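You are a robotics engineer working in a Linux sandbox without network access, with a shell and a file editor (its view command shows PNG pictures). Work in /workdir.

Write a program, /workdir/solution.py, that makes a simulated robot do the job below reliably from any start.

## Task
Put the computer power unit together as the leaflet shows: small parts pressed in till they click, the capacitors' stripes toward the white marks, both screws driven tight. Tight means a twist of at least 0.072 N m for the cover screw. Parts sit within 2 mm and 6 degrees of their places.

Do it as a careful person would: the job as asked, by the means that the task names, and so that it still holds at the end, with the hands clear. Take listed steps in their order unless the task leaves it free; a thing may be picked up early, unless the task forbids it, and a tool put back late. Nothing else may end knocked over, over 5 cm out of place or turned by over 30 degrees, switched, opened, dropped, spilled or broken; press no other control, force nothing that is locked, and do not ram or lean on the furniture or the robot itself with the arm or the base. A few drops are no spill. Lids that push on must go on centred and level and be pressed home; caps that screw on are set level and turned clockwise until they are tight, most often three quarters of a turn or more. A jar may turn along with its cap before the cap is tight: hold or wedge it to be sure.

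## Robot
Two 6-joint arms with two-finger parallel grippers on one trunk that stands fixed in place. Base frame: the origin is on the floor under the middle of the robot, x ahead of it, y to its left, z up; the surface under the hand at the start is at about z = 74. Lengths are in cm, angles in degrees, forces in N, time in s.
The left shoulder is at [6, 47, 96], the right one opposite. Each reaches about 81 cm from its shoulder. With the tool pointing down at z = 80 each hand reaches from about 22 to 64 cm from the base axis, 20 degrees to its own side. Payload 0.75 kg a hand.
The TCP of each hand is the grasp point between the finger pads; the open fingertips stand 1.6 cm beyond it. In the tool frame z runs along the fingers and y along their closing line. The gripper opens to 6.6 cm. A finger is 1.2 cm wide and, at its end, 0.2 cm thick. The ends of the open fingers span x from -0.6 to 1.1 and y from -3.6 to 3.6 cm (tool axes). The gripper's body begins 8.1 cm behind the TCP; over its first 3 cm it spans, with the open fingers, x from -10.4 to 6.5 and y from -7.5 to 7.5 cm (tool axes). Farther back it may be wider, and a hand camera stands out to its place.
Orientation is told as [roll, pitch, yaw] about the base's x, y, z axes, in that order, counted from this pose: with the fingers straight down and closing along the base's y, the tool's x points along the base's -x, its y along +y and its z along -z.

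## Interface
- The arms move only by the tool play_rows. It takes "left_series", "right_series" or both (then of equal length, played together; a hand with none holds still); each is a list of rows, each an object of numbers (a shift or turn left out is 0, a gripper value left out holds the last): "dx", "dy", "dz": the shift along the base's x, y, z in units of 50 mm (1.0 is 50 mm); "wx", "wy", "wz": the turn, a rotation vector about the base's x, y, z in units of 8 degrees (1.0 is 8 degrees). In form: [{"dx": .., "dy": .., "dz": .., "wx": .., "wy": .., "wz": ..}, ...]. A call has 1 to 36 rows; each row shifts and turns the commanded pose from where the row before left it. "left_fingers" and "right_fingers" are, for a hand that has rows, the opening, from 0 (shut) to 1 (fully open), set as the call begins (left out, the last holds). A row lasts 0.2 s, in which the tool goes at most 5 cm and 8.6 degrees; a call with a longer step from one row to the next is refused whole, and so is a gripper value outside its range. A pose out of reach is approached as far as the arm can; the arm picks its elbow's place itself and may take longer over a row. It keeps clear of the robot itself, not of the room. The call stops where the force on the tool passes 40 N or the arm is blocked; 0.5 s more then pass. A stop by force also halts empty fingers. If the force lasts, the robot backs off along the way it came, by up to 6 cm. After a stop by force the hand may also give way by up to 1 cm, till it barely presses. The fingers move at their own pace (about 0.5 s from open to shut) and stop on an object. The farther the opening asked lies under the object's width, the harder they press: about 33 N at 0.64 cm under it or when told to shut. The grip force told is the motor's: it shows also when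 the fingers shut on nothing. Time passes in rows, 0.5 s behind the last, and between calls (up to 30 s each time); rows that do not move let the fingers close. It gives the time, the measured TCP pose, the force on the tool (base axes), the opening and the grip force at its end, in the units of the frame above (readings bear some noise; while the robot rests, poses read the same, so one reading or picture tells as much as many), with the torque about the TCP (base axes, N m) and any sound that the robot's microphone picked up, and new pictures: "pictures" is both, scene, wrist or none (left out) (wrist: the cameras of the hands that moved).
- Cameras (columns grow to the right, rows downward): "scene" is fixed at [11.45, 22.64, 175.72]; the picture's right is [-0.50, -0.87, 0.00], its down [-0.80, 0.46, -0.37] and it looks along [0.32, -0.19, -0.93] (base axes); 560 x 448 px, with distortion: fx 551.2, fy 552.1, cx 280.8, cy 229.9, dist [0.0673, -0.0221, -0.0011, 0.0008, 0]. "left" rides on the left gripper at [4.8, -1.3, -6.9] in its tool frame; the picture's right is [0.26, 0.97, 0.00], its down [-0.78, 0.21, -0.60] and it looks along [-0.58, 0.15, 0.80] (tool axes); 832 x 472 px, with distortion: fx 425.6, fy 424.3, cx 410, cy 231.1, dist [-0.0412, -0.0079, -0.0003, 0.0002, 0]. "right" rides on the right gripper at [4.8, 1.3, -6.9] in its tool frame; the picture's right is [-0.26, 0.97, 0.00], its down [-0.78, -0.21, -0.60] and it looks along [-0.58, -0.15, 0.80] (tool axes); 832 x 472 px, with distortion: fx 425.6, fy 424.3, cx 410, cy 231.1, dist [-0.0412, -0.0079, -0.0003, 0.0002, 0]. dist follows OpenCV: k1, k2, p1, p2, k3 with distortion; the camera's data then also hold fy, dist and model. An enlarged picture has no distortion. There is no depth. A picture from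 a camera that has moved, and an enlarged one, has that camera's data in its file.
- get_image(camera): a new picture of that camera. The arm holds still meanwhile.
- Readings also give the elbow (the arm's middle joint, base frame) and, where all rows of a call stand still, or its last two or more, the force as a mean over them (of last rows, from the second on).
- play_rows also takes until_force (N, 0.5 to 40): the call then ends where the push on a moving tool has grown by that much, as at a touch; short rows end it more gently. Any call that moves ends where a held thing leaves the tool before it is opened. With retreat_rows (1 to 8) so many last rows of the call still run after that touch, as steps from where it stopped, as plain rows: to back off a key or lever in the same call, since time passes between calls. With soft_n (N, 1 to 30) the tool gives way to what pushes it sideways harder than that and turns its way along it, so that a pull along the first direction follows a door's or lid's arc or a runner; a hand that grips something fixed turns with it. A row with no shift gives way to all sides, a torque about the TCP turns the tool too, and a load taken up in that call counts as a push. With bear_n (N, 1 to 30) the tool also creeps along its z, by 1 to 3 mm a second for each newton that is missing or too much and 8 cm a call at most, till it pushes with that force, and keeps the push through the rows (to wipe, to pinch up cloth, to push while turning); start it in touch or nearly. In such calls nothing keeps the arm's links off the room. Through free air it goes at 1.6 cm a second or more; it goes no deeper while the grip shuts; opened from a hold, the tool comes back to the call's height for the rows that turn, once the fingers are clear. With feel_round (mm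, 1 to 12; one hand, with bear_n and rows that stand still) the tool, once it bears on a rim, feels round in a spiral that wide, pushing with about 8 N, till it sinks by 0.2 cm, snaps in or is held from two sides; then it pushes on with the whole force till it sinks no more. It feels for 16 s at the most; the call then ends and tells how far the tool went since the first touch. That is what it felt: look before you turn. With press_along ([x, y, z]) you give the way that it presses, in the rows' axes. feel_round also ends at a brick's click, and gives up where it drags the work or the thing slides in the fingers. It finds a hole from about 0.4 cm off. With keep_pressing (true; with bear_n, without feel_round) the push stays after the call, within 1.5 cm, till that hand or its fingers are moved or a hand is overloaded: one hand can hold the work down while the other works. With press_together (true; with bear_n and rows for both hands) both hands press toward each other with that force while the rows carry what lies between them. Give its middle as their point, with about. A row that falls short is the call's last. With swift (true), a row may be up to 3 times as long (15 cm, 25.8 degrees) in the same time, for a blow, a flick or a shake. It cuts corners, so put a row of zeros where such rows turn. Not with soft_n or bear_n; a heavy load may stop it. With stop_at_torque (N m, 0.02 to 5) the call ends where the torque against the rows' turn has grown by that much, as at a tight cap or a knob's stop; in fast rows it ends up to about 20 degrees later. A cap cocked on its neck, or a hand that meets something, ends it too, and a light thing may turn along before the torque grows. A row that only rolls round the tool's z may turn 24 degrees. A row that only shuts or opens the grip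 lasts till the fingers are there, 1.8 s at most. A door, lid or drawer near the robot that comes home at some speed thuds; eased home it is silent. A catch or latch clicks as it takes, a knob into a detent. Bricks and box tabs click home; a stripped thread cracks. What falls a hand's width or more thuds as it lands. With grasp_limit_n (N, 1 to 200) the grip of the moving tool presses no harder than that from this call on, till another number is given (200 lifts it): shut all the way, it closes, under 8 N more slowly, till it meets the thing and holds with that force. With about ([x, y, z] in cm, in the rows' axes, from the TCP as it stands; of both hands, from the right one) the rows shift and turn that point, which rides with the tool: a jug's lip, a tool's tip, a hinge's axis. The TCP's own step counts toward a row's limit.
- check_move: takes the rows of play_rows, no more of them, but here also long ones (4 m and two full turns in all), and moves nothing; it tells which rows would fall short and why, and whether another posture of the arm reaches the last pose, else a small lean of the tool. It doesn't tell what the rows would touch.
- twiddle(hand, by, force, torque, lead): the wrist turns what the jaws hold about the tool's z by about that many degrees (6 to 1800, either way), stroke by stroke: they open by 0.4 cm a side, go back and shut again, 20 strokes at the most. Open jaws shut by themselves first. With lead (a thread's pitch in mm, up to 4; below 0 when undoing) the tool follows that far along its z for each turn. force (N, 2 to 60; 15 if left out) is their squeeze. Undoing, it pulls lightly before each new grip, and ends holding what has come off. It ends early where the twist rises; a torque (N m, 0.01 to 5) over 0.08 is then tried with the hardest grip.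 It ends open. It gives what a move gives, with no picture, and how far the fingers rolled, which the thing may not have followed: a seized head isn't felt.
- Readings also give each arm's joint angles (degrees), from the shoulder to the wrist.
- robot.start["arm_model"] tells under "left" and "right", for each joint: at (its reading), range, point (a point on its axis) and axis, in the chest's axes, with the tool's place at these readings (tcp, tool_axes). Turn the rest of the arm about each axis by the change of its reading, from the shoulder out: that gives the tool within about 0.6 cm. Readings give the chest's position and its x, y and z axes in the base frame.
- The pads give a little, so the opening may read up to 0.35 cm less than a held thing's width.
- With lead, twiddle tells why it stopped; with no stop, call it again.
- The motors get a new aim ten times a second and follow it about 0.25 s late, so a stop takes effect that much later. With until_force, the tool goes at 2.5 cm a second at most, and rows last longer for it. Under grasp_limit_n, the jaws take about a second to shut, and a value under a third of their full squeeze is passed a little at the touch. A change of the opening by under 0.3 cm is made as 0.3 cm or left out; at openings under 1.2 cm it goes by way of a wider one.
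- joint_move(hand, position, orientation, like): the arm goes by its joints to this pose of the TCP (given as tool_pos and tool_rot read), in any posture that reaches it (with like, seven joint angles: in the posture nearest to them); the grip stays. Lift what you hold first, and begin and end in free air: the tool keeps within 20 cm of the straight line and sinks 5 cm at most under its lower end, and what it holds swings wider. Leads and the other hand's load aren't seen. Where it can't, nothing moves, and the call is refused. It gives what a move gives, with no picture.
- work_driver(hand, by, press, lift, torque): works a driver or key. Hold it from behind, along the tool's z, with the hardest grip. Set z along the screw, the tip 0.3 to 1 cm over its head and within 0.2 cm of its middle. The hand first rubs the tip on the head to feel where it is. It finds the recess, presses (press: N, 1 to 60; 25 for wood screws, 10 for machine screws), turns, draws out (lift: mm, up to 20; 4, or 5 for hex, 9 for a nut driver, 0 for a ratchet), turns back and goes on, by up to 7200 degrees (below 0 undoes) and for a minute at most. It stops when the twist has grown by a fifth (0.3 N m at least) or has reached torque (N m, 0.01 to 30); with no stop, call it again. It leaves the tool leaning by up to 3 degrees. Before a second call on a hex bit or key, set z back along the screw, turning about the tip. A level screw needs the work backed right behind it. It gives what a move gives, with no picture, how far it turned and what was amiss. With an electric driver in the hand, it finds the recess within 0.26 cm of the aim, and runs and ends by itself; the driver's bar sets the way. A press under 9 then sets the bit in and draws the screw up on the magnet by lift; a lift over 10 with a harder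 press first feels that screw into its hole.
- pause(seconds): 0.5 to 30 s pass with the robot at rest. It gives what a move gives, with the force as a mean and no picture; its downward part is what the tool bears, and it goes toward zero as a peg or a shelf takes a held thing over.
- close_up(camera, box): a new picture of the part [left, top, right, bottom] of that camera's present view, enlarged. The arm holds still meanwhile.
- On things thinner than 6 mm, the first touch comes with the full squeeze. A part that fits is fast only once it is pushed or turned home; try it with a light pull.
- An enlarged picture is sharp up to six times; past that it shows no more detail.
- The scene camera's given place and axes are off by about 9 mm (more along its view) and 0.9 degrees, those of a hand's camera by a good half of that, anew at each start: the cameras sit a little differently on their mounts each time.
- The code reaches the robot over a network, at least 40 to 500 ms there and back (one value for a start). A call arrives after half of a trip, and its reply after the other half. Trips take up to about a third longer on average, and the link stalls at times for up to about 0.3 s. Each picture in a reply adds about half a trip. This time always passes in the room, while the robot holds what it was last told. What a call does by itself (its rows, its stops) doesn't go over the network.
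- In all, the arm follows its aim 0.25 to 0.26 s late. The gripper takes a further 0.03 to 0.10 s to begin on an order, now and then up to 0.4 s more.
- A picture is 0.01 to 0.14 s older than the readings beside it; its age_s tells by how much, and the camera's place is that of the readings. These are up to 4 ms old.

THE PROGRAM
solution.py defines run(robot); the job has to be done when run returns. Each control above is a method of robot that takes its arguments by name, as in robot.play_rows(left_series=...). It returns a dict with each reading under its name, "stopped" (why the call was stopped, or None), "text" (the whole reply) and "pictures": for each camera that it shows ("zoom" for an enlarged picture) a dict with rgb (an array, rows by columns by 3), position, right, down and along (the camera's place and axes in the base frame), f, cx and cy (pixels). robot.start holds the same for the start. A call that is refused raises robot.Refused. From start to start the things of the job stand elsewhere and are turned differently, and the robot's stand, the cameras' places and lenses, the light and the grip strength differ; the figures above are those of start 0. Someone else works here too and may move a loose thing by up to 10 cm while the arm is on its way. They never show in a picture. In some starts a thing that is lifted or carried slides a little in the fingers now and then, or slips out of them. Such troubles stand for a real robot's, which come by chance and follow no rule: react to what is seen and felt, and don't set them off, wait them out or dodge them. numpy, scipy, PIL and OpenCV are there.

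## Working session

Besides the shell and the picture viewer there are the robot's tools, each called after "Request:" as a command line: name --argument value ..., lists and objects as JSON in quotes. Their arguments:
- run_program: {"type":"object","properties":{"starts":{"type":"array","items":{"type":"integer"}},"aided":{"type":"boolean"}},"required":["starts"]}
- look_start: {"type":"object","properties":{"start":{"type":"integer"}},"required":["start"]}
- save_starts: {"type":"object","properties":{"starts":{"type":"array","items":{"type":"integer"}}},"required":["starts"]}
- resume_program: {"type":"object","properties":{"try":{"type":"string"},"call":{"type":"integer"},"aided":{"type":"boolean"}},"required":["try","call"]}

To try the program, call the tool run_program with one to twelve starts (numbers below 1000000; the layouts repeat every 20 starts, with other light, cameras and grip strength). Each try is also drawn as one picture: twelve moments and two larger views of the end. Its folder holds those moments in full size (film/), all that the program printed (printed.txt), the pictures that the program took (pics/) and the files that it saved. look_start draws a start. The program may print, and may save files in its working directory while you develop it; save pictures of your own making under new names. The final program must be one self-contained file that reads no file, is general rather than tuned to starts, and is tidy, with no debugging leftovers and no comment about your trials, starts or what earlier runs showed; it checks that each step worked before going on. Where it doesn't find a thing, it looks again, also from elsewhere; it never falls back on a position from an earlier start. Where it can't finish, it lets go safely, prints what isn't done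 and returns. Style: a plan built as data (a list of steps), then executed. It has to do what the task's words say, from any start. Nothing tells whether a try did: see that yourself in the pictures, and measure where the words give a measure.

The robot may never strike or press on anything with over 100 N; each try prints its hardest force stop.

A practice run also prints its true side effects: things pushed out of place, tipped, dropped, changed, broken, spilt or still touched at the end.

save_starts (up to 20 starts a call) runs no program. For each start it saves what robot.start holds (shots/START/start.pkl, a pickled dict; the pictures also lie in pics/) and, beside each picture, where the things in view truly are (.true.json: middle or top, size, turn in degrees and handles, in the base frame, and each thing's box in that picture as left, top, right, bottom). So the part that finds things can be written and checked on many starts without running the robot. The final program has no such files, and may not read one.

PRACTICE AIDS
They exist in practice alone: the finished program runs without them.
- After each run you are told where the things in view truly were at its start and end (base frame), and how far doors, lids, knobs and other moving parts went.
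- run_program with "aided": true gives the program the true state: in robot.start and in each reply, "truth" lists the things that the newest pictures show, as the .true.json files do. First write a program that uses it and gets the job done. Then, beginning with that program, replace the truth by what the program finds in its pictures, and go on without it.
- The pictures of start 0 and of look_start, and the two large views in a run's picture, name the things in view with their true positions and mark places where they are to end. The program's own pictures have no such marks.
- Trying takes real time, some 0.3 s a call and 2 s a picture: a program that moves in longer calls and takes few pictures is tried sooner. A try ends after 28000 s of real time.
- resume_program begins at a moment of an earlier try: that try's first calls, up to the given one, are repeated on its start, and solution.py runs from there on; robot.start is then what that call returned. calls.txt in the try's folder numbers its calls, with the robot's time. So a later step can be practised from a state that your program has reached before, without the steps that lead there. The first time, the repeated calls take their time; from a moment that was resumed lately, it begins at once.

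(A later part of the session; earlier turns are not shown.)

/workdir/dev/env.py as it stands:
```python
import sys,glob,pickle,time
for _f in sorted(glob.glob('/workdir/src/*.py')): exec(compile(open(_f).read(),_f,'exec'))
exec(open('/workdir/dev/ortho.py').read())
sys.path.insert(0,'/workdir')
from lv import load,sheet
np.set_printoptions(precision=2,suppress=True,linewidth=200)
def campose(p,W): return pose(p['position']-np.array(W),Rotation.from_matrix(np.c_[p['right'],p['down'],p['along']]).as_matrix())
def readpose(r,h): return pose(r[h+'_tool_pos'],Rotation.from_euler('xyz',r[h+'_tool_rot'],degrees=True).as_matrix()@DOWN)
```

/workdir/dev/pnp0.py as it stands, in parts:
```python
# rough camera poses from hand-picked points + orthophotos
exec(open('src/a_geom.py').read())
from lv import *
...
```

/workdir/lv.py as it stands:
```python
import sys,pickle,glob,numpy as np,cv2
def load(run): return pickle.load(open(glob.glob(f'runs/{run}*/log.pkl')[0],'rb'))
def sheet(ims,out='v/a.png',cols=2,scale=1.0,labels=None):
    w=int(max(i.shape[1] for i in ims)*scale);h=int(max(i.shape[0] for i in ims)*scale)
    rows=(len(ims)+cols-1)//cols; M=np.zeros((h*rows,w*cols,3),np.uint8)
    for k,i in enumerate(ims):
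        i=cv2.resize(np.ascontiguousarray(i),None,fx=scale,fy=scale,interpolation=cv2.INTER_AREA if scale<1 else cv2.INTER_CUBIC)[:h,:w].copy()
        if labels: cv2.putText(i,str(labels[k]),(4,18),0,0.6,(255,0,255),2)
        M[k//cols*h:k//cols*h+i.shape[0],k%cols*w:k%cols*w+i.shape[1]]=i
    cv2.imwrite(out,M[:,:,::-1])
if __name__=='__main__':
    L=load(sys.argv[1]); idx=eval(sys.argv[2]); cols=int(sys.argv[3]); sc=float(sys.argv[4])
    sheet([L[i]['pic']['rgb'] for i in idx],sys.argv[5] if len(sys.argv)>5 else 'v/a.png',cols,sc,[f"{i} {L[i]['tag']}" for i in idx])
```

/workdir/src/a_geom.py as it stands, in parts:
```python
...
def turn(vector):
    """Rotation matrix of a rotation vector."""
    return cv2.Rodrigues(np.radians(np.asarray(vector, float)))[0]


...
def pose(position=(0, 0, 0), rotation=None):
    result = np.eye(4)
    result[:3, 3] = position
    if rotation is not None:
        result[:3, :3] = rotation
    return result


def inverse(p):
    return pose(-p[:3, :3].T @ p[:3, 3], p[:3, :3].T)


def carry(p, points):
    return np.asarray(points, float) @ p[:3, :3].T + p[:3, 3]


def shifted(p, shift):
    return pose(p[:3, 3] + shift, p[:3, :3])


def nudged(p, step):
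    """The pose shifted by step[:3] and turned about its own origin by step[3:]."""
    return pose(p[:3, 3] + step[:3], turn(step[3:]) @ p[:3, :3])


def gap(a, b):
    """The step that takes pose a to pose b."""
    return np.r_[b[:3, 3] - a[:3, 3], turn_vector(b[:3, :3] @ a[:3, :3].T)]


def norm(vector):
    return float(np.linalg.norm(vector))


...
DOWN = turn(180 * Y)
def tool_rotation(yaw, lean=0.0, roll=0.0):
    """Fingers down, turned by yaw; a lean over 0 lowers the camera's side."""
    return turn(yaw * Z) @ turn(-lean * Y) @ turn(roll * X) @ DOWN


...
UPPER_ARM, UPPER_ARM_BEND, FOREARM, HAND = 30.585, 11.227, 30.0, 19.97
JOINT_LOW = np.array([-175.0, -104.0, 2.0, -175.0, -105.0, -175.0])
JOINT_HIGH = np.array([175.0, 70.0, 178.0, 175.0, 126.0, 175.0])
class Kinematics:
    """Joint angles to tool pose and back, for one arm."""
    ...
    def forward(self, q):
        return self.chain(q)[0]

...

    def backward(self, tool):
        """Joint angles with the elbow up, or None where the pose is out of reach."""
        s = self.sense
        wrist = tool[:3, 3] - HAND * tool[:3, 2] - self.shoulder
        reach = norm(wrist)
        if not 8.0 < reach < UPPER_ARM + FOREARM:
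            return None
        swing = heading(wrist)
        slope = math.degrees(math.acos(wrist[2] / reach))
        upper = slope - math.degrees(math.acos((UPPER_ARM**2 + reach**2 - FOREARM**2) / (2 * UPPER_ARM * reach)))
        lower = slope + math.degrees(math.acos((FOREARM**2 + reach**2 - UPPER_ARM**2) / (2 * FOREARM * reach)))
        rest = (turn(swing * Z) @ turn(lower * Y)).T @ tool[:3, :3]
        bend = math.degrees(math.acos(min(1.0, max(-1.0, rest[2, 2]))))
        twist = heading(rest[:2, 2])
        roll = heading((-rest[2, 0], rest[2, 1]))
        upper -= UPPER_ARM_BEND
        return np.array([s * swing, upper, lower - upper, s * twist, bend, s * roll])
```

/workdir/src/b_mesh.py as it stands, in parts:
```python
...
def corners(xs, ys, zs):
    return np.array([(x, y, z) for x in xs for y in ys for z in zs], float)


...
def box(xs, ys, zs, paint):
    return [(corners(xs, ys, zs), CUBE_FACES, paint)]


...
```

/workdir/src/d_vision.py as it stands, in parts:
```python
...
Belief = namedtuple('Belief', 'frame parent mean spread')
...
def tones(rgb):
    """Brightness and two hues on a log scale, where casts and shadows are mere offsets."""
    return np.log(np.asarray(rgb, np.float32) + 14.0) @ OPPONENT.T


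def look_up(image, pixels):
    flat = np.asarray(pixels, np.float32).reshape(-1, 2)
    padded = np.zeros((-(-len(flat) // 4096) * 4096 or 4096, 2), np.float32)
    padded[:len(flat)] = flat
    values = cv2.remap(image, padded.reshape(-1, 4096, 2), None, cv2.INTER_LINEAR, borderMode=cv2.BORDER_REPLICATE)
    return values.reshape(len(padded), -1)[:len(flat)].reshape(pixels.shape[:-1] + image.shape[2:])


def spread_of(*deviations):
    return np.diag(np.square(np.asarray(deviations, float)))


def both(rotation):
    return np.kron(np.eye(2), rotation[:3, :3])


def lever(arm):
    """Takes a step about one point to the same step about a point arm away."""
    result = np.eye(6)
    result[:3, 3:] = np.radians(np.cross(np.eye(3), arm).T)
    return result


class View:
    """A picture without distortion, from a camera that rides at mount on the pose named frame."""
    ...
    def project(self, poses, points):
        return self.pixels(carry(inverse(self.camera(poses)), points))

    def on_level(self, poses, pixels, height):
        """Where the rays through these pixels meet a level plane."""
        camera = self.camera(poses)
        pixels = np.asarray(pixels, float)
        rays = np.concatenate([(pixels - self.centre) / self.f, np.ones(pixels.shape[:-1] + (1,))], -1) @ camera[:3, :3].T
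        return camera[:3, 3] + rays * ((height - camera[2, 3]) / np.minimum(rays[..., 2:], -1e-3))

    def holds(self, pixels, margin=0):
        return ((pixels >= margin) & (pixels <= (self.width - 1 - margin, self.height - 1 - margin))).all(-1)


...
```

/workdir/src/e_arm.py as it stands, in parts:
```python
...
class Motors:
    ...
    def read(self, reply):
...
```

```bash
cd /workdir; export OMP_NUM_THREADS=1 OPENBLAS_NUM_THREADS=1; cat > /tmp/a.py <<'E'
exec(open('/workdir/dev/env.py').read())
import json
ims=[]
for s in range(20):
    st=pickle.load(open(f'shots/{s}/start.pkl','rb')); p=st['pictures']['scene']
    print(s,np.array(p['position']),np.array(p['along']),round(p['f']),p['rgb'].shape, np.array(st['chest position']),st['left_tool_pos'],st['right_tool_pos'])
    ims.append(p['rgb'])
sheet(ims,'v/a.png',5,0.5,list(range(20)))
print(st.keys()); print(p.keys())
E
rm -f v/a.png; python3 /tmp/a.py; cat dev/collect2.py; ls runs/007_start5
```

```text
0 [ 11.45  22.64 175.72] [ 0.32 -0.19 -0.93] 551 (448, 560, 3) [-0.01  0.02 96.01] [31.0, 17.02, 104.79] [33.6, -10.73, 97.97]
1 [  6.1   12.78 176.24] [ 0.27  0.01 -0.96] 546 (448, 560, 3) [ 0.02 -0.   96.01] [31.78, 27.3, 110.99] [28.6, -2.99, 104.82]
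2 [  2.82   3.05 175.38] [ 0.34  0.02 -0.94] 601 (448, 560, 3) [ 0.   -0.01 96.02] [32.14, 14.88, 105.93] [25.98, -12.74, 109.39]
3 [ 14.01 -81.08 115.13] [ 0.33  0.89 -0.32] 601 (448, 560, 3) [ 0.01 -0.   96.01] [31.38, 16.6, 110.32] [38.19, -16.79, 97.95]
4 [-15.35 -39.45 191.89] [ 0.42  0.39 -0.82] 601 (448, 560, 3) [ 0.01 -0.   96.01] [37.96, 32.12, 107.74] [34.59, -6.52, 101.45]
5 [-23.6  -66.   168.56] [ 0.54  0.56 -0.63] 601 (448, 560, 3) [ 0.01  0.01 95.98] [44.35, 29.33, 100.3] [34.28, -8.02, 97.82]
6 [ 13.     5.01 177.2 ] [ 0.22  0.03 -0.98] 571 (448, 560, 3) [-0.01 -0.01 96.  ] [35.45, 22.24, 104.87] [33.04, -12.35, 100.47]
7 [-42.08 -61.88 212.91] [ 0.47  0.4  -0.78] 601 (448, 560, 3) [-0.02  0.01 96.02] [32.7, 13.44, 105.55] [33.03, -12.39, 97.91]
8 [ 31.33 -64.14 153.74] [ 0.19  0.69 -0.7 ] 506 (448, 560, 3) [ 0.01  0.01 95.99] [35.77, 21.64, 104.41] [28.03, -7.05, 106.11]
9 [  8.33  -7.22 212.46] [ 0.3   0.12 -0.95] 601 (448, 560, 3) [ 0. -0. 96.] [37.89, 17.63, 100.17] [33.25, -11.62, 97.98]
10 [ 20.93  -2.87 173.65] [ 0.22  0.12 -0.97] 404 (448, 560, 3) [-0.01 -0.01 95.99] [29.72, 19.23, 110.92] [33.56, -10.86, 97.92]
11 [ -9.22 -70.19 223.04] [ 0.23  0.51 -0.83] 601 (448, 560, 3) [ 0.    0.01 96.  ] [38.78, 41.11, 104.91] [28.58, 1.75, 97.69]
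12 [ 24.79 -25.39 176.06] [ 0.2   0.28 -0.94] 514 (448, 560, 3) [ 0.02  0.01 95.99] [36.23, 20.86, 105.6] [33.49, -11.01, 97.88]
13 [  5.38 -39.05 156.05] [ 0.35  0.53 -0.77] 566 (448, 560, 3) [-0.01 -0.01 95.99] [29.56, 19.61, 109.58] [34.44, -6.98, 97.78]
14 [-12.04 -48.79 153.48] [ 0.49  0.6  -0.63] 523 (448, 560, 3) [ 0.   -0.   95.99] [34.82, 32.39, 101.24] [34.09, -8.85, 103.52]
15 [ 22.69 -18.05 170.  ] [ 0.18  0.32 -0.93] 524 (448, 560, 3) [ 0.   -0.02 96.01] [34.49, 23.75, 108.81] [28.68, -2.74, 103.52]
16 [ -0.53 -38.8  163.36] [ 0.37  0.46 -0.81] 521 (448, 560, 3) [-0.03  0.01 96.02] [31.37, 16.42, 110.39] [33.02, -12.38, 101.98]
17 [  5.32 -92.72 150.25] [ 0.31  0.79 -0.54] 601 (448, 560, 3) [ 0.01 -0.01 96.01] [37.28, 18.93, 101.32] [33.53, -10.85, 102.7]
18 [  0.24 -41.07 156.23] [ 0.5   0.49 -0.71] 553 (448, 560, 3) [-0.   -0.   95.99] [37.18, 19.08, 101.2] [38.36, -16.46, 97.87]
19 [  1.39  17.88 174.18] [ 0.37 -0.18 -0.91] 533 (448, 560, 3) [-0.   -0.   96.01] [43.28, 31.65, 104.04] [34.48, -6.89, 97.84]
dict_keys(['stopped', 'text', 'time', 'left_tool_pos', 'left_tool_rot', 'left_force', 'left_moment', 'left_gripper_width', 'left_finger_force', 'left_joint angles', 'left_elbow', 'right_tool_pos', 'right_tool_rot', 'right_force', 'right_moment', 'right_gripper_width', 'right_finger_force', 'right_joint angles', 'right_elbow', 'chest position', 'chest axes', 'pictures', 'arm_model'])
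dict_keys(['position', 'right', 'down', 'along', 'f', 'cx', 'cy', 'fy', 'dist', 'model', 'age_s', 'rgb'])
def run(robot):
    d=Dev(robot); rng=np.random.default_rng(1)
    one=abs(robot.start['left_tool_pos'][0]-31.78)<0.2
    W=np.array([32.5,10.5,75.2] if one else [47.5,0.5,75.2])
    d.goto('right',pose((30,-40,110),tool_rotation(0)))
    h='left'; kin=d.kin[h]
    P=d.viewpose(h,W+(6,17.1,2),-10,0 if one else 15,19); d.goto(h,P); q0=kin.backward(P)
    b=np.array([0.35,0.62,0.35,0.3,0.35,0.4])
    for mode in ('plain','dither','slow'):
        for k in range(16):
            q=q0+rng.uniform(-1,1,6)*(1.5 if k<8 else 0.5)
            ps=[kin.forward(q)]*2
            if mode=='dither': ps+=[kin.forward(q+b*2.5*(1-i/12)*(-1)**i) for i in range(13)]
            if mode=='slow': ps+=[kin.forward(q+b*1.5*(1-i/10)*(-1)**i) for i in range(11) for _ in range(2)]
            d.play(h,ps+[ps[-1]]*2); d.shot(h,mode,[230,10,600,220])
            if k%4==3: d.play(h,[d.cmd[h]]*5); d.shot(h,'still',[230,10,600,220])
    if one:
      for roll in (0,90,180):
        T=pose((33,8,104),turn(-80*Z)@turn(-88*Y)@DOWN@turn((roll-90)*Z))
        if d.goto('left',T):
            for op in (1,0):
                d.play('left',[d.cmd['left']]*3,left_fingers=op)
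                d.shot('scene','grip',[150,110,350,270])
    for h,T in (('left',pose((W[0]+10,15,100),tool_rotation(0,25))),('right',pose((W[0]+10,-3,100),tool_rotation(0,25)))):
        d.goto(h,T)
        for op in (1,0.75,0.5,0.3,0.15,0):
            d.play(h,[d.cmd[h]]*3,**{h+'_fingers':op}); d.shot(h,'fing'); 
            if op in (0.3,0.15): d.shot(h,'fing',[290,70,560,224])
        if h=='left': d.goto(h,pose((35,35,105),tool_rotation(0)))
    d.save()
calls.txt
film
film.png
pics
printed.txt
solution.py
```

View /workdir/v/a.png

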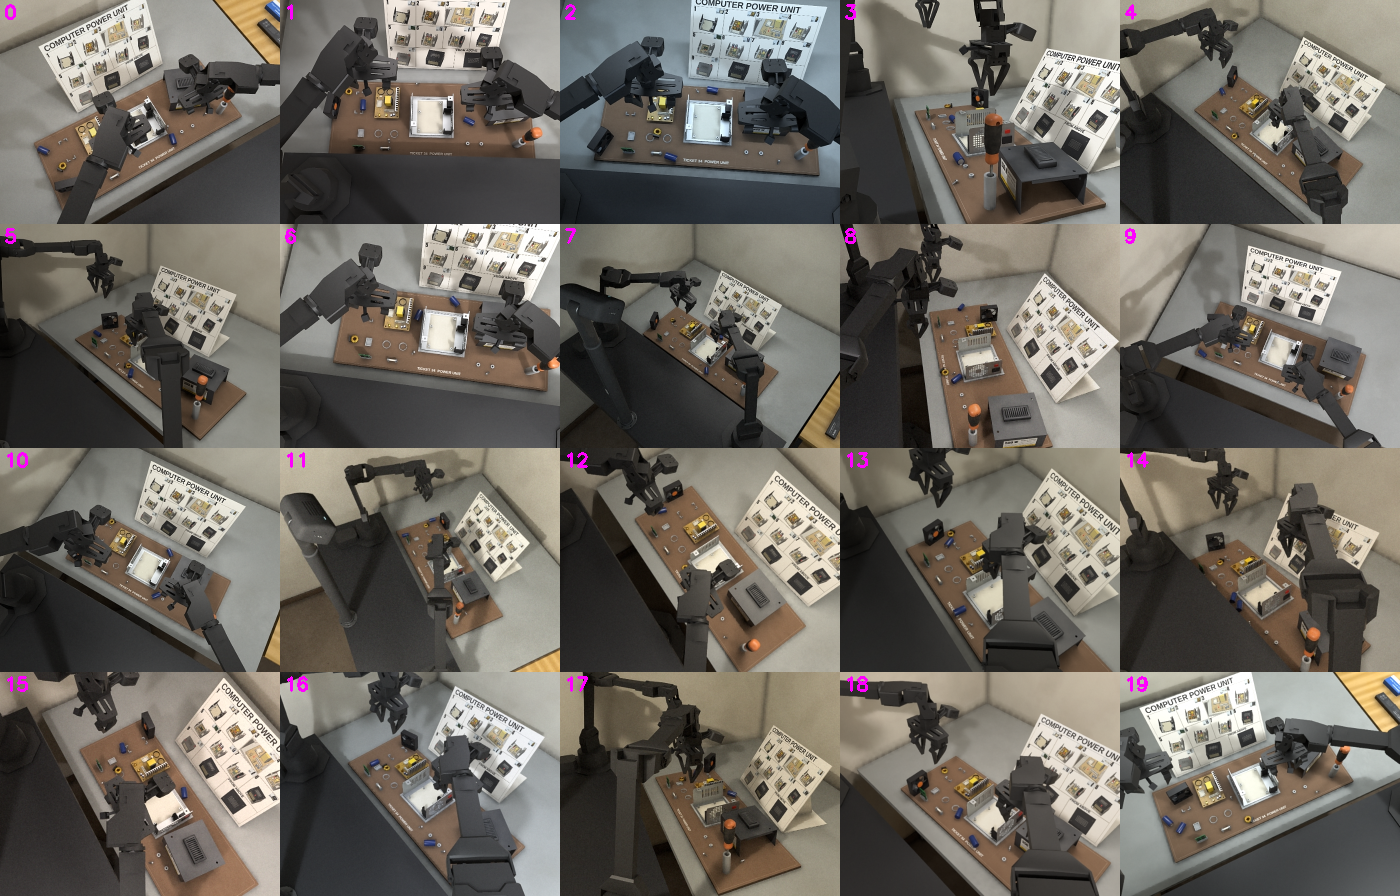

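```bash
cd /workdir; python3 -c "
from lv import *
L=load('006'); print([(i,l['tag']) for i,l in enumerate(L) if i%2==1])"; rm -f v/a.png; python3 lv.py 006 "59,61,63,65,67,69,45,47,49" 3 0.56
```

```text
[(1, 'pcb'), (3, 'pcb'), (5, 'pcb'), (7, 'pcb'), (9, 'pcb'), (11, 'pcb'), (13, 'pcb'), (15, 'pcb'), (17, 'pcb'), (19, 'case'), (21, 'case'), (23, 'case'), (25, 'case'), (27, 'case'), (29, 'case'), (31, 'case'), (33, 'rings'), (35, 'rings'), (37, 'rings'), (39, 'pocket'), (41, 'pocket'), (43, 'pocket'), (45, 'fuse'), (47, 'fuse'), (49, 'fuse'), (51, 'card'), (53, 'card'), (55, 'card'), (57, 'card'), (59, 'choke'), (61, 'choke'), (63, 'choke'), (65, 'choke'), (67, 'cap'), (69, 'cap'), (71, 'fan'), (73, 'fan'), (75, 'fan'), (77, 'cover'), (79, 'cover'), (81, 'cover'), (83, 'cover'), (85, 'holders'), (87, 'holders'), (89, 'driver'), (91, 'driver'), (93, 'case'), (95, 'case')]
```

View /workdir/v/a.png

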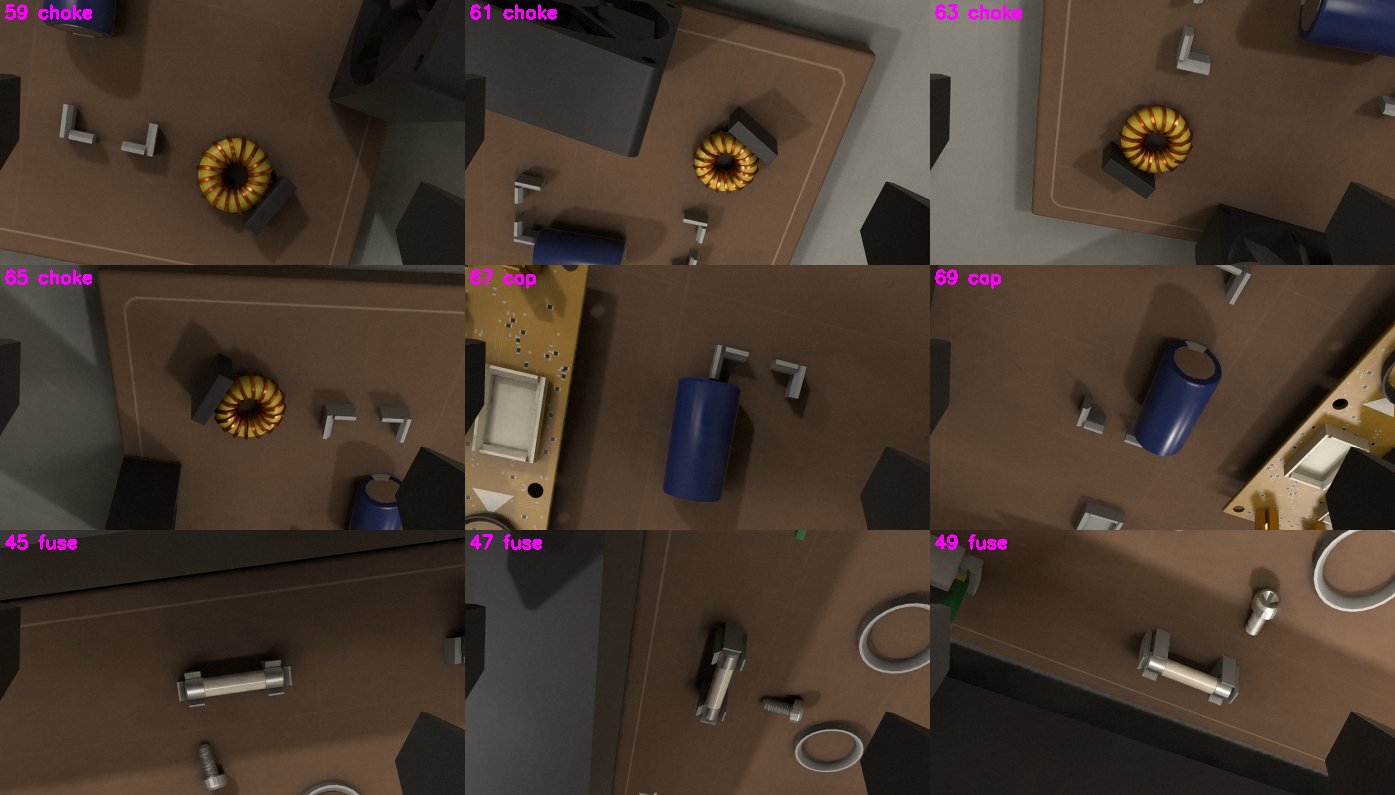

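```bash
cd /workdir; python3 - <<'E'
s=open('src/a_geom.py').read()
i=s.index('    def backward(self, tool):')
s=s[:i]+'''    def backward(self, tools):
        """Joint angles with the elbow up for a pose or a stack of poses; NaN where out of reach."""
        wrist = tools[..., :3, 3] - HAND * tools[..., :3, 2] - self.shoulder
        reach = np.linalg.norm(wrist, axis=-1)
        reach = np.where((reach > 8.0) & (reach < UPPER_ARM + FOREARM), reach, np.nan)
        swing = np.arctan2(wrist[..., 1], wrist[..., 0])
        slope = np.arccos(wrist[..., 2] / reach)
        upper = slope - np.arccos((UPPER_ARM**2 + reach**2 - FOREARM**2) / (2 * UPPER_ARM * reach))
        lower = slope + np.arccos((FOREARM**2 + reach**2 - UPPER_ARM**2) / (2 * FOREARM * reach))
        outward = np.stack([np.cos(swing), np.sin(swing), 0 * swing], -1)
        along = outward * np.sin(lower)[..., None] + Z * np.cos(lower)[..., None]
        across = np.cross(Z, outward)
        rest = np.stack([np.cross(across, along), across, along], -2) @ tools[..., :3, :3]
        bend = np.arccos(np.clip(rest[..., 2, 2], -1, 1))
        twist = np.arctan2(rest[..., 1, 2], rest[..., 0, 2])
        roll = np.arctan2(rest[..., 2, 1], -rest[..., 2, 0])
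        upper = upper - np.radians(UPPER_ARM_BEND)
        s = self.sense
        return np.degrees(np.stack([s * swing, upper, lower - upper, s * twist, bend, s * roll], -1))
'''
open('src/a_geom.py','w').write(s)
E
cat > src/e_arm.py <<'E'
# ---------------------------------------------------------------- arms

SIDES = {'left': 1, 'right': -1}
FULL_OPENING = 6.6
ROW_SHIFT, ROW_TURN = 5.0, 8.0
FRICTION_BAND = np.array([0.3, 0.55, 0.35, 0.15, 0.12, 0.25])
GRAVITY_SAG = np.array([0.0, 0.0, -0.9, 0.0, 0.3, 0.0])
STIFFNESS = np.array([0.75, 4.6, 4.0, 0.33, 0.65, 0.18])
WANDER = np.array([0.05, 0.05, 0.05, 0.2, 0.2, 0.2])


class Trouble(Exception):
    """A step went wrong; the text tells how."""


def camera_pose(picture):
    axes = np.c_[picture['right'], picture['down'], picture['along']]
    return pose(picture['position'], Rotation.from_matrix(axes).as_matrix())


def rows_between(start, end):
    step = gap(start, end) / np.repeat([ROW_SHIFT, ROW_TURN], 3)
    count = int(max(norm(step[:3]), norm(step[3:])) / 0.95) + 1
    return [dict(zip(('dx', 'dy', 'dz', 'wx', 'wy', 'wz'), (step / count).tolist()))] * count


class Motors:
    """Drives an arm by its joint readings.

    A joint moves only once its command is ahead of it by its friction band. That
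    lead is tracked, and is added to each move in the way that the joint has to go.
    """

    def __init__(self, robot, side):
        self.robot, self.side = robot, side
        self.kinematics = Kinematics((6.0, 47.0 * SIDES[side], 96.0), -SIDES[side])
        self.lead, self.clicks = np.zeros(6), 0
        self.read(robot.start)

    def read(self, reply):
        side = self.side
        rotation = Rotation.from_euler('xyz', reply[side + '_tool_rot'], degrees=True).as_matrix() @ DOWN
        self.reply, self.reading = reply, pose(reply[side + '_tool_pos'], rotation)
        self.joints = self.kinematics.backward(self.reading)
        self.opening = reply[side + '_gripper_width']
        self.force = np.array(reply.get(side + '_mean force', reply[side + '_force']))
        self.clicks += 'click' in reply['text']

    def rows(self, commands):
        tools = [self.kinematics.forward(q + GRAVITY_SAG) for q in [self.joints + self.lead, *commands]]
        return [row for start, end in zip(tools, tools[1:]) for row in rows_between(start, end)]

    def play(self, commands, **options):
        """Lead the command through these joint angles; tells whether every row was played."""
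        rows = self.rows(commands)
        for first in range(0, len(rows), 36):
            self.read(self.robot.play_rows(**{self.side + '_series': rows[first:first + 36]}, **options))
            if self.reply['stopped'] or 'out of reach' in self.reply['text']:
                self.lead = np.zeros(6)
                return False
        self.lead = commands[-1] - self.joints
        return True

    def follow(self, path, **options):
        """Move along these joint angles; tells whether every row was played."""
        before, commands, lead = self.joints, [], self.lead
        for start, end in zip([before, *path], path):
            lead = np.where(np.abs(end - start) > 0.02, np.sign(end - start) * FRICTION_BAND, lead)
            commands.append(end + lead)
        if not self.play(commands + commands[-1:], **options):
            return False
        way = np.sign(lead)
        free = ((self.joints - before) * way > 0.05) & (np.abs(self.joints - path[-1]) < 0.5)
        self.lead = np.where(free, way * FRICTION_BAND, self.lead)
        return True

    def set_opening(self, width, wait=3):
        fingers = {self.side + '_fingers': float(np.clip(width / FULL_OPENING, 0, 1))}
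        self.play([self.joints + self.lead] * wait, **fingers)

    def may_reach(self, joints):
        """Whether the robot finds this posture clear of its own body."""
        step = gap(self.reading, self.kinematics.forward(joints)) / np.repeat([ROW_SHIFT, ROW_TURN], 3)
        row = dict(zip(('dx', 'dy', 'dz', 'wx', 'wy', 'wz'), step.tolist()))
        return 'every row' in self.robot.check_move(**{self.side + '_series': [row]})['text']


class Arm(Motors):
    """An arm in the world's axes. A Kalman filter learns, from each look, where the hand truly is.

    Its state holds four errors of six numbers each: of the robot's stand, of the
    joint readings, of the hand on the wrist, and a small rest that wanders as the arm moves.
    """

    def __init__(self, robot, side):
        self.errors, self.stand = np.zeros(24), np.eye(4)
        self.doubt = spread_of(1.5, 1.5, 1, 0.4, 0.4, 2, *[2.0] * 6, *[0.12] * 3, *[0.7] * 3, *WANDER)
        self.reading = None
        super().__init__(robot, side)
        self.mount = inverse(self.reading) @ camera_pose(robot.start['pictures'][side])

    def read(self, reply):
        before = self.reading
        super().read(reply)
        if before is not None:
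            kept = math.exp(-norm(gap(before, self.reading) / np.repeat([8.0, 25.0], 3)))
            fade = np.r_[np.ones(18), np.full(6, kept)]
            self.errors *= fade
            self.doubt *= np.outer(fade, fade)
            self.doubt[18:, 18:] += (1 - kept**2) * spread_of(*WANDER)

    def ends(self):
        stand, _, hand, wander = self.errors.reshape(4, 6)
        return nudged(np.eye(4), stand) @ self.stand, nudged(np.eye(4), hand + wander)

    def tool(self, joints=None):
        stand, hand = self.ends()
        return stand @ self.kinematics.forward((self.joints if joints is None else joints) + self.errors[6:12]) @ hand

    def joints_for(self, tools):
        stand, hand = self.ends()
        return self.kinematics.backward(inverse(stand) @ tools @ inverse(hand)) - self.errors[6:12]

    def jacobian(self, joints=None):
        joints = self.joints if joints is None else joints
        return both(self.ends()[0]) @ self.kinematics.jacobian(joints + self.errors[6:12])

    def sensitivity(self):
        tool = self.tool()
        return np.hstack([lever(tool[:3, 3]), self.jacobian(), both(tool), both(tool)])

    def belief(self):
        rows = self.sensitivity()
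        return Belief(self.side, 'world', self.tool(), rows @ self.doubt @ rows.T)

    def learn(self, belief):
        """Take over what a fit made of this arm's own belief."""
        rows, before = self.sensitivity(), self.belief().spread
        gain = self.doubt @ rows.T @ np.linalg.inv(before)
        for _ in range(3):
            self.errors += gain @ gap(self.tool(), belief.mean)
        self.doubt -= gain @ (before - belief.spread) @ gain.T
E
cat > /tmp/loc.py <<'E'
def locate_bench(views, poses):
    """The pose of the work board in the base frame: the oblong that covers the most brown."""
    xs, ys = np.arange(-10, 110, 0.5), np.arange(-70, 80, 0.5)
    ground = np.stack(np.broadcast_arrays(xs[:, None], ys, 75.2), -1)
    votes = np.zeros(ground.shape[:2], np.float32)
    for view in views:
        hues = view.tones[..., 1:]
        lit = view.tones[..., 0] > 3.45
        pale = lit & (hues[..., 0] < np.percentile(hues[lit][:, 0], 50))
        hues = hues - np.median(hues[pale], 0)
        brown = np.exp(-0.5 * np.square((hues - (0.5, 0.07)) / (0.16, 0.08)).sum(-1))
        vote = np.where(brown > 0.3, 1.0, np.where(lit & (hues[..., 0] < 0.2), -0.5, 0.0)).astype(np.float32)
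        pixels = view.project(poses, ground)
        votes += look_up(vote, pixels) * view.holds(pixels)
    best = []
    along = np.stack(np.meshgrid(*[np.arange(-45, 45.1, 0.5)] * 2, [0], indexing='ij'), -1)[:, :, 0]
    for yaw in range(-12, 13, 2):
        inside = np.abs(along @ turn(yaw * Z)[:, :2]) - (15, 38)
        shape = np.where(inside.max(-1) < 0, 1.0, np.where(inside.max(-1) < 4, -1.0, 0.0)).astype(np.float32)
        _, score, _, (column, row) = cv2.minMaxLoc(cv2.filter2D(votes, -1, shape, borderType=cv2.BORDER_CONSTANT))
        best.append((score, xs[row], ys[column], yaw))
    return max(best),votes
E
cat > /tmp/a.py <<'E'
exec(open('/workdir/dev/env.py').read()); exec(open('/tmp/loc.py').read())
import json
ims=[]
for s in range(20):
    st=pickle.load(open(f'shots/{s}/start.pkl','rb'))
    b=[t for t in json.load(open(f'shots/{s}/pics/000_scene.true.json'))['things'] if t['name']=='brown work board'][0]
    V={k:View(p,'world',camera_pose(p)) for k,p in st['pictures'].items()}
    out=[]
    for ks in (['scene'],['left','right'],list(V)):
        r,votes=locate_bench([V[k] for k in ks],{'world':np.eye(4)}); out+=[np.array(r)-[0,*b['centre'][:2],0]]
    print(s,*out); ims.append(np.dstack([np.clip(votes*60+100,0,255).astype(np.uint8)]*3))
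sheet(ims,'v/a.png',5,0.8,list(range(20)))
E
export OMP_NUM_THREADS=1 OPENBLAS_NUM_THREADS=1; rm -f v/a.png; time python3 /tmp/a.py
```

```text
0 [3210.73   -1.     -0.5    -2.  ] [2651.12   -0.5     0.     -2.  ] [5795.37   -1.      0.     -2.  ]
1 [4808.63    1.5    -1.5     0.  ] [2273.52    0.5    -0.5     2.  ] [6885.26    0.5    -1.      2.  ]
2 [4214.43   -2.5     1.5     0.  ] [2121.54    0.      1.     -6.  ] [5453.04   -2.5     1.5     0.  ]
3 [2099.04    2.     -7.5    -2.  ] [3048.97   -0.5     2.5     0.  ] [4474.59    0.5     5.      2.  ]
4 [3485.77   -2.     -0.5     0.  ] [1906.97   -0.5     1.5    -2.  ] [4733.26   -2.      0.5     0.  ]
5 [3134.66    0.      0.      0.  ] [3502.82    0.5     1.5    -2.  ] [6399.8    0.     0.5   -2. ]
6 [4194.22    0.5    -0.5     0.  ] [1407.3   -8.5    0.5  -12. ] [5404.14    0.5    -0.5     0.  ]
7 [4428.45   -1.      0.      0.  ] [2443.76    0.     -1.5     4.  ] [6562.2   -1.    -0.5    0. ]
8 [4050.16   -0.5    -1.      0.  ] [5164.09    1.5     0.5    -2.  ] [7943.59    0.5     0.     -2.  ]
9 [2658.95    0.     -1.5     0.  ] [3777.96    0.      2.     -4.  ] [5743.85    0.     -1.     -2.  ]
10 [2860.94   -0.5    -1.     -2.  ] [3158.06    3.      0.     -2.  ] [4934.2    0.    -0.5   -2. ]
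11 [3108.98    5.      1.     -2.  ] [1629.09   -1.5     3.     -4.  ] [3720.2    4.5    1.    -2. ]
12 [4246.63    1.     -1.     -2.  ] [3697.26    0.      0.      0.  ] [7827.07    1.     -1.     -2.  ]
13 [2227.64   -1.5     0.5     0.  ] [2555.23    1.      1.     -2.  ] [3724.4   -0.5    0.5   -2. ]
14 [3345.24    5.      5.      0.  ] [2422.02    0.      2.5    -4.  ] [5197.19    4.      5.      0.  ]
15 [3391.88    0.5     2.5     2.  ] [2773.81  -13.      3.    -12.  ] [5461.62    0.5     2.      2.  ]
16 [2887.32   -0.5    -0.5     0.  ] [2430.68   -0.5     0.5    -6.  ] [4962.41   -0.5    -0.5     0.  ]
17 [4316.49   -1.5    -3.      0.  ] [3434.81    0.     -2.      2.  ] [7388.2   -1.    -2.5    0. ]
18 [2457.93    0.5    -1.     -2.  ] [2330.79    0.5    -0.5    -2.  ] [4733.21    0.5    -0.5    -2.  ]
19 [4934.18   -0.5     0.5    -2.  ] [2425.88    0.      1.      2.  ] [7293.93   -0.5     0.5    -2.  ]
real	0m10.111s
user	0m10.035s
sys	0m0.195s
```

```bash
cd /workdir; cat > src/f_terrain.py <<'E'
# ---------------------------------------------------------------- keeping clear

MARGINS = np.array([0.1, 0.2, 0.4, 0.8, 1.5, 2.5, 4.5])


def lattice(xs, ys, zs, spacing):
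    """Points on the faces of a box."""
    axes = [np.linspace(a, b, int(math.ceil((b - a) / spacing)) + 1) for a, b in (xs, ys, zs)]
    points = corners(*axes)
    return points[((points == points.min(0)) | (points == points.max(0))).any(1)]


def finger_outline():
    """Points on the finger of the +y side, with the grade of margin that each needs."""
    points = []
    for z in (1.6, 1.25, 0.9, 0.45, 0.0, -0.6, -1.2, -2.0, -2.8, -3.6):
        part = (1.6 - z) / 5.2
        for x in np.linspace(-0.2 - 1.8 * part, 0.8 + 1.2 * part, 3 + int(3 * part)):
            points += [(x, y, z, 0 if z > -0.1 else 1) for y in (0.5 * part, 0.16 + 2.25 * part)]
    knuckle = lattice((-2.8, 2.8), (0.55, 3.2), (-7.0, -4.5), 1.4)
    return np.vstack([points, np.c_[knuckle, np.full(len(knuckle), 2)]])


FINGER = finger_outline()
PALM = np.vstack([np.c_[points, np.full(len(points), grade)] for points, grade in (
    (lattice((-3.1, 3.1), (-7.5, 7.5), (-9.6, -7.2), 1.6), 3),
    (lattice((3.1, 6.5), (-2.6, 2.6), (-9.6, -6.5), 1.8), 3),
    (lattice((-10.5, -3.1), (-2.1, 2.1), (-13.5, -8.6), 2.5), 4),
    (lattice((-3.0, 3.0), (-3.0, 3.0), (-22.0, -10.0), 3.0), 4))])


def hand_outline(opening):
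    finger = FINGER + (0, opening / 2, 0, 0)
    return np.vstack([finger, finger * (1, -1, 1, 1), PALM])


def surface_points(mesh, count):
    """Points strewn evenly over a mesh, the face of each, and the area that each stands for."""
    a, b, c = (mesh.points[mesh.faces[:, k]] for k in range(3))
    areas = np.cumsum(np.linalg.norm(np.cross(b - a, c - a), axis=1) / 2)
    face = np.searchsorted(areas, (np.arange(count) + 0.5) / count * areas[-1])
    u, v = np.sqrt(np.arange(count) * 0.7549 % 1)[:, None], (np.arange(count) * 0.5698 % 1)[:, None]
    return a[face] * (1 - u) + b[face] * u * (1 - v) + c[face] * u * v, face, areas[-1] / count


class Terrain:
    """How high things stand over each spot. What clears it may also rise straight up."""

    CELL, CORNER, SHAPE = 0.1, np.array([-40.0, -60.0]), (800, 1200)

    def __init__(self, things):
        heights = np.full(self.SHAPE, -1.2, np.float32)
        tops = np.vstack([carry(place, mesh.points)[mesh.faces[mesh.normals @ place[2, :3] > -0.01]]
                          for mesh, place in things])
        outlines = np.rint((tops[..., 1::-1] - self.CORNER[::-1]) / self.CELL * 16).astype(np.int32)
        levels = tops[..., 2].max(1)
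        for k in np.argsort(levels):
            cv2.fillConvexPoly(heights, outlines[k], float(levels[k]), shift=4)
        self.heights, self.grown = heights, np.empty((len(MARGINS), *self.SHAPE), np.float32)
        reached = 0
        for grade, margin in enumerate(MARGINS):
            for reached in range(reached + 1, round(margin / self.CELL) + 1):
                shape = cv2.MORPH_CROSS if reached % 2 else cv2.MORPH_RECT
                heights = cv2.dilate(heights, cv2.getStructuringElement(shape, (3, 3)))
            self.grown[grade] = heights + 0.8 * margin

    def cells(self, points):
        cells = np.clip((points[..., :2] - self.CORNER) / self.CELL + 0.5, 0, np.subtract(self.SHAPE, 1)).astype(int)
        return cells[..., 0], cells[..., 1]

    def room(self, points, grades):
        """How far each point lies over the terrain grown by the margin of its grade."""
        return points[..., 2] - self.grown[(np.minimum(grades, len(MARGINS) - 1), *self.cells(points))]

    def clearance(self, tools, outline, extra=0):
        """The least room of an outline, for each of a stack of poses."""
        points = outline[:, :3] @ np.swapaxes(tools[:, :3, :3], 1, 2) + tools[:, None, :3, 3]
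        return self.room(points, outline[:, 3].astype(int) + extra).min(1)

    def forearm_clearance(self, arm, joints):
        swing, upper = np.radians(arm.kinematics.sense * joints[:, 0]), np.radians(joints[:, 1] + UPPER_ARM_BEND)
        lower = np.radians(joints[:, 1] + joints[:, 2])
        along = np.linspace(0.3, 1.0, 6) * FOREARM
        out = UPPER_ARM * np.sin(upper)[:, None] + np.sin(lower)[:, None] * along
        up = UPPER_ARM * np.cos(upper)[:, None] + np.cos(lower)[:, None] * along
        points = np.stack([out * np.cos(swing)[:, None], out * np.sin(swing)[:, None], up - 2.0], -1)
        return self.room(carry(arm.ends()[0], points + arm.kinematics.shoulder), 6).min(1)

    def in_sight(self, eyes, target):
        """Whether the target can be seen from each of these places."""
        rays = eyes - target
        steps = np.arange(1.0, 20.0, 0.2)[:, None, None] * rays / np.linalg.norm(rays, axis=1, keepdims=True) + target
        return (steps[..., 2] > self.heights[self.cells(steps)]).all(0)


def strain(joints):
    """How awkward postures are; infinite where the arm cannot hold them or steer well."""
    with np.errstate(invalid='ignore'):
        slack = np.minimum(joints - JOINT_LOW, JOINT_HIGH - joints).min(-1)
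        stretch = joints[..., 2] - UPPER_ARM_BEND
        usable = (slack > 3) & (stretch > 14) & (joints[..., 4] > 12)
        cost = (np.maximum(35 - stretch, 0) / 20)**2 + (np.maximum(30 - joints[..., 4], 0) / 18)**2
        cost += (np.maximum(15 - slack, 0) / 12)**2 + (joints[..., 3] / 150)**2
    return np.where(usable, cost, np.inf)


def eased(count):
    return (1 - np.cos(np.linspace(0, np.pi, count + 1)[1:])) / 2


def straight(arm, start, end, pace=1.0):
    """Joint angles along the straight line between two poses, a row apart."""
    step = gap(start, end)
    count = int(1.6 * max(norm(step[:3]) / pace, norm(step[3:]) / (3 * pace))) + 1
    return arm.joints_for(np.array([nudged(start, step * part) for part in eased(count)]))


def arch(start, end, rise):
    """Joint angles from one posture to another, with the shoulder raised on the way."""
    count = int(1.6 * max(np.abs((end - start) * (2.2, 2.2, 1.5, 1, 1, 0.7)).max() / 9, rise / 3)) + 2
    parts = eased(count)
    path = start + parts[:, None] * (end - start)
    lift = rise * 2 * np.sqrt(parts * (1 - parts))
    path[:, 1] -= lift
    path[:, 4] = np.clip(path[:, 4] + lift * np.cos(np.radians(path[:, 3])), 5, JOINT_HIGH[4] - 3)
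    return path


def way_to(arm, goal, terrain, outline):
    """Joint angles that lead to a pose: straight up, over everything, and straight down."""
    def stairs(tool):
        lifts = np.array([0.0, 1.5, 3.0, 5.0, 7.0, 9.0, 12.0])
        tools = np.array([shifted(tool, lift * Z) for lift in lifts])
        joints = arm.joints_for(tools)
        fine = (terrain.clearance(tools, outline, 2) > 0) & (joints[:, 2] > UPPER_ARM_BEND + 8)
        fine &= (joints > JOINT_LOW).all(1) & (joints < JOINT_HIGH).all(1)
        return list(zip(lifts[fine], tools[fine], joints[fine]))[:3]

    start = arm.tool()
    choices = [(up[0] + down[0] + 0.7 * rise, up, down, rise)
               for up in stairs(start) for down in stairs(goal) for rise in (0, 4, 8, 13, 19, 27)]
    for _, up, down, rise in sorted(choices, key=lambda choice: choice[0]):
        path = arch(up[2], down[2], rise)
        dense = np.linspace(np.vstack([up[2], path[:-1]]), path, 3, endpoint=False).reshape(-1, 6)
        tools = np.array([arm.tool(joints) for joints in dense])
        away = np.minimum(*[np.linalg.norm(tools[:, :3, 3] - end[1][:3, 3], axis=1) for end in (up, down)]) > 4
        if (terrain.clearance(tools, outline, 2).min() > -0.1 and terrain.forearm_clearance(arm, dense).min() > 0
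                and (terrain.clearance(tools, outline, 3)[away] > 0).all()):
            return [*(straight(arm, start, up[1]) if up[0] else ()), *path,
                    *(straight(arm, down[1], goal) if down[0] else ())]
    return None
E
cat > /tmp/a.py <<'E'
exec(open('/workdir/dev/env.py').read())
k=Kinematics((6,47,96),-1)
for p,yaw,lean in [((30,18,115),-15,-20),((24,20,112),-15,-8),((26,20,114),-15,-12),((24,22,116),-15,-5),((28,20,110),-15,-15),((28,48,110),0,0),((26,52,108),10,0)]:
    q=k.backward(pose(p,tool_rotation(yaw,lean))); print(p,yaw,lean,q,strain(q))
print(len(hand_outline(2)))
for s,px in ((0,[(0,125),(200,0)]),(19,[(0,180),(130,0)]),(9,[(0,170),(130,0)]),(5,[(130,245),(330,140)])):
    p=pickle.load(open(f'shots/{s}/start.pkl','rb'))['pictures']['scene']; v=View(p,'world',camera_pose(p)); print(v.on_level({'world':np.eye(4)},px,74))
E
python3 /tmp/a.py
```

```text
(30, 18, 115) -15 -20 [ 45.16  19.63  47.81  12.83 129.32  36.85] inf
(24, 20, 112) -15 -8 [ 53.27  -1.59  80.79   5.17 107.03  39.52] 0.001189020863663716
(26, 20, 114) -15 -12 [ 49.46   4.    70.49   7.47 115.26  37.08] 0.12863869573631592
(24, 22, 116) -15 -5 [ 52.28  -4.22  75.69   3.28 112.49  38.43] 0.01579261855731631
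(28, 20, 110) -15 -15 [ 46.39   6.73  75.23   8.29 110.72  33.47] 0.003052702144371044
(28, 48, 110) 0 0 [ -2.6  -25.73 107.37   0.    98.36  -2.6 ] 4.6090530668410565e-36
(26, 52, 108) 10 0 [-14.04 -28.83 113.44   0.    95.39  -4.04] 1.0937650586558719e-35
488
[[ 98.26  42.35  74.  ]
 [107.86 -10.76  74.  ]]
[[ 78.61  47.55  74.  ]
 [116.38   5.03  74.  ]]
[[39.5  82.09 74.  ]
 [98.38 75.49 74.  ]]
[[26.9  39.17 74.  ]
 [98.41 39.08 74.  ]]
```

```bash
cd /workdir; ls runs/007_start5/pics | head -8; ls runs/008_start5/pics | head -8; head -5 runs/008_start5/calls.txt | cut -c1-200; cat runs/008_start5/pics/$(ls runs/008_start5/pics | grep json | sed -n 6p) | cut -c1-600; df -h . | tail -1; du -sh runs; cat dev/devlib.py
```

```text
000_left.json
000_left.png
000_right.json
000_right.png
000_scene.json
000_scene.png
000_left.json
000_left.png
000_right.json
000_right.png
000_scene.json
000_scene.png
005_zoom.json
005_zoom.png
1 3.8 s play_rows
2 5.9 s play_rows
3 7.3 s play_rows
4 7.3 s close_up
5 8.8 s play_rows
{"position": [41.2, 17.42, 90.81], "right": [-0.0693, 0.9952, -0.0691], "down": [0.6161, 0.0972, 0.7817], "along": [0.7847, 0.0116, -0.6198], "f": 935.7, "cx": 404.6, "cy": 498.1, "age_s": 0.026}
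/dev/vda        252G  2.0G   80G   3% /
484M	runs
import pickle
CAM={'left':np.array([4.8,-1.3,-6.9]),'right':np.array([4.8,1.3,-6.9])}
def readpose(r,h):
    return pose(r[h+'_tool_pos'],Rotation.from_euler('xyz',r[h+'_tool_rot'],degrees=True).as_matrix()@DOWN)
class Dev:
    def __init__(s,robot):
        s.robot=robot; s.r=robot.start; s.cmd={h:readpose(s.r,h) for h in CAM}; s.log=[]
        s.kin={'left':Kinematics((6,47,96),-1),'right':Kinematics((6,-47,96),1)}
    def play(s,h,poses,**k):
        rows=[]
        for p in poses:
            g=gap(s.cmd[h],p); s.cmd[h]=p
            rows.append(dict(zip(('dx','dy','dz','wx','wy','wz'),map(float,np.r_[g[:3]/5,g[3:]/8]))))
        while rows:
            s.r=s.robot.play_rows(**{h+'_series':rows[:36]},**k); rows=rows[36:]
            if s.r['stopped']: print('STOP',s.r['stopped'])
        return s.r
    def goto(s,h,T,**k):
        kin=s.kin[h]; a=kin.backward(s.cmd[h]); b=kin.backward(T)
        if b is None or (b<JOINT_LOW).any() or (b>JOINT_HIGH).any(): print('unreachable',h,T[:3,3],b); return False
        for n in range(1,200):
            ps=[kin.forward(a+(b-a)*i/n) for i in range(n+1)]
            gs=[gap(p,q) for p,q in zip(ps,ps[1:])]
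            if max(max(norm(g[:3])/3,norm(g[3:])/8) for g in gs)<1: break
        s.play(h,ps[1:]+[T],**k); return True
    def shot(s,h,tag,box=None):
        r=s.robot.get_image(camera=h) if box is None else s.robot.close_up(camera=h,box=[int(v) for v in box])
        p=list(r['pictures'].values())[0]
        s.log.append(dict(tag=tag,cam=h,box=box,pic=p,read={k:v for k,v in s.r.items() if k not in('pictures','text','truth','arm_model')},cmd={k:v.copy() for k,v in s.cmd.items()},truth=r.get('truth')))
        return p
    def viewpose(s,h,target,yaw,lean,dist,roll=0):
        R=tool_rotation(yaw,lean,roll); ray=unit(np.array([0.8,0,1.6])-CAM[h])
        return pose(np.array(target)-R@(CAM[h]+ray*dist),R)
    def save(s):
        pickle.dump(s.log,open('log.pkl','wb'))
```

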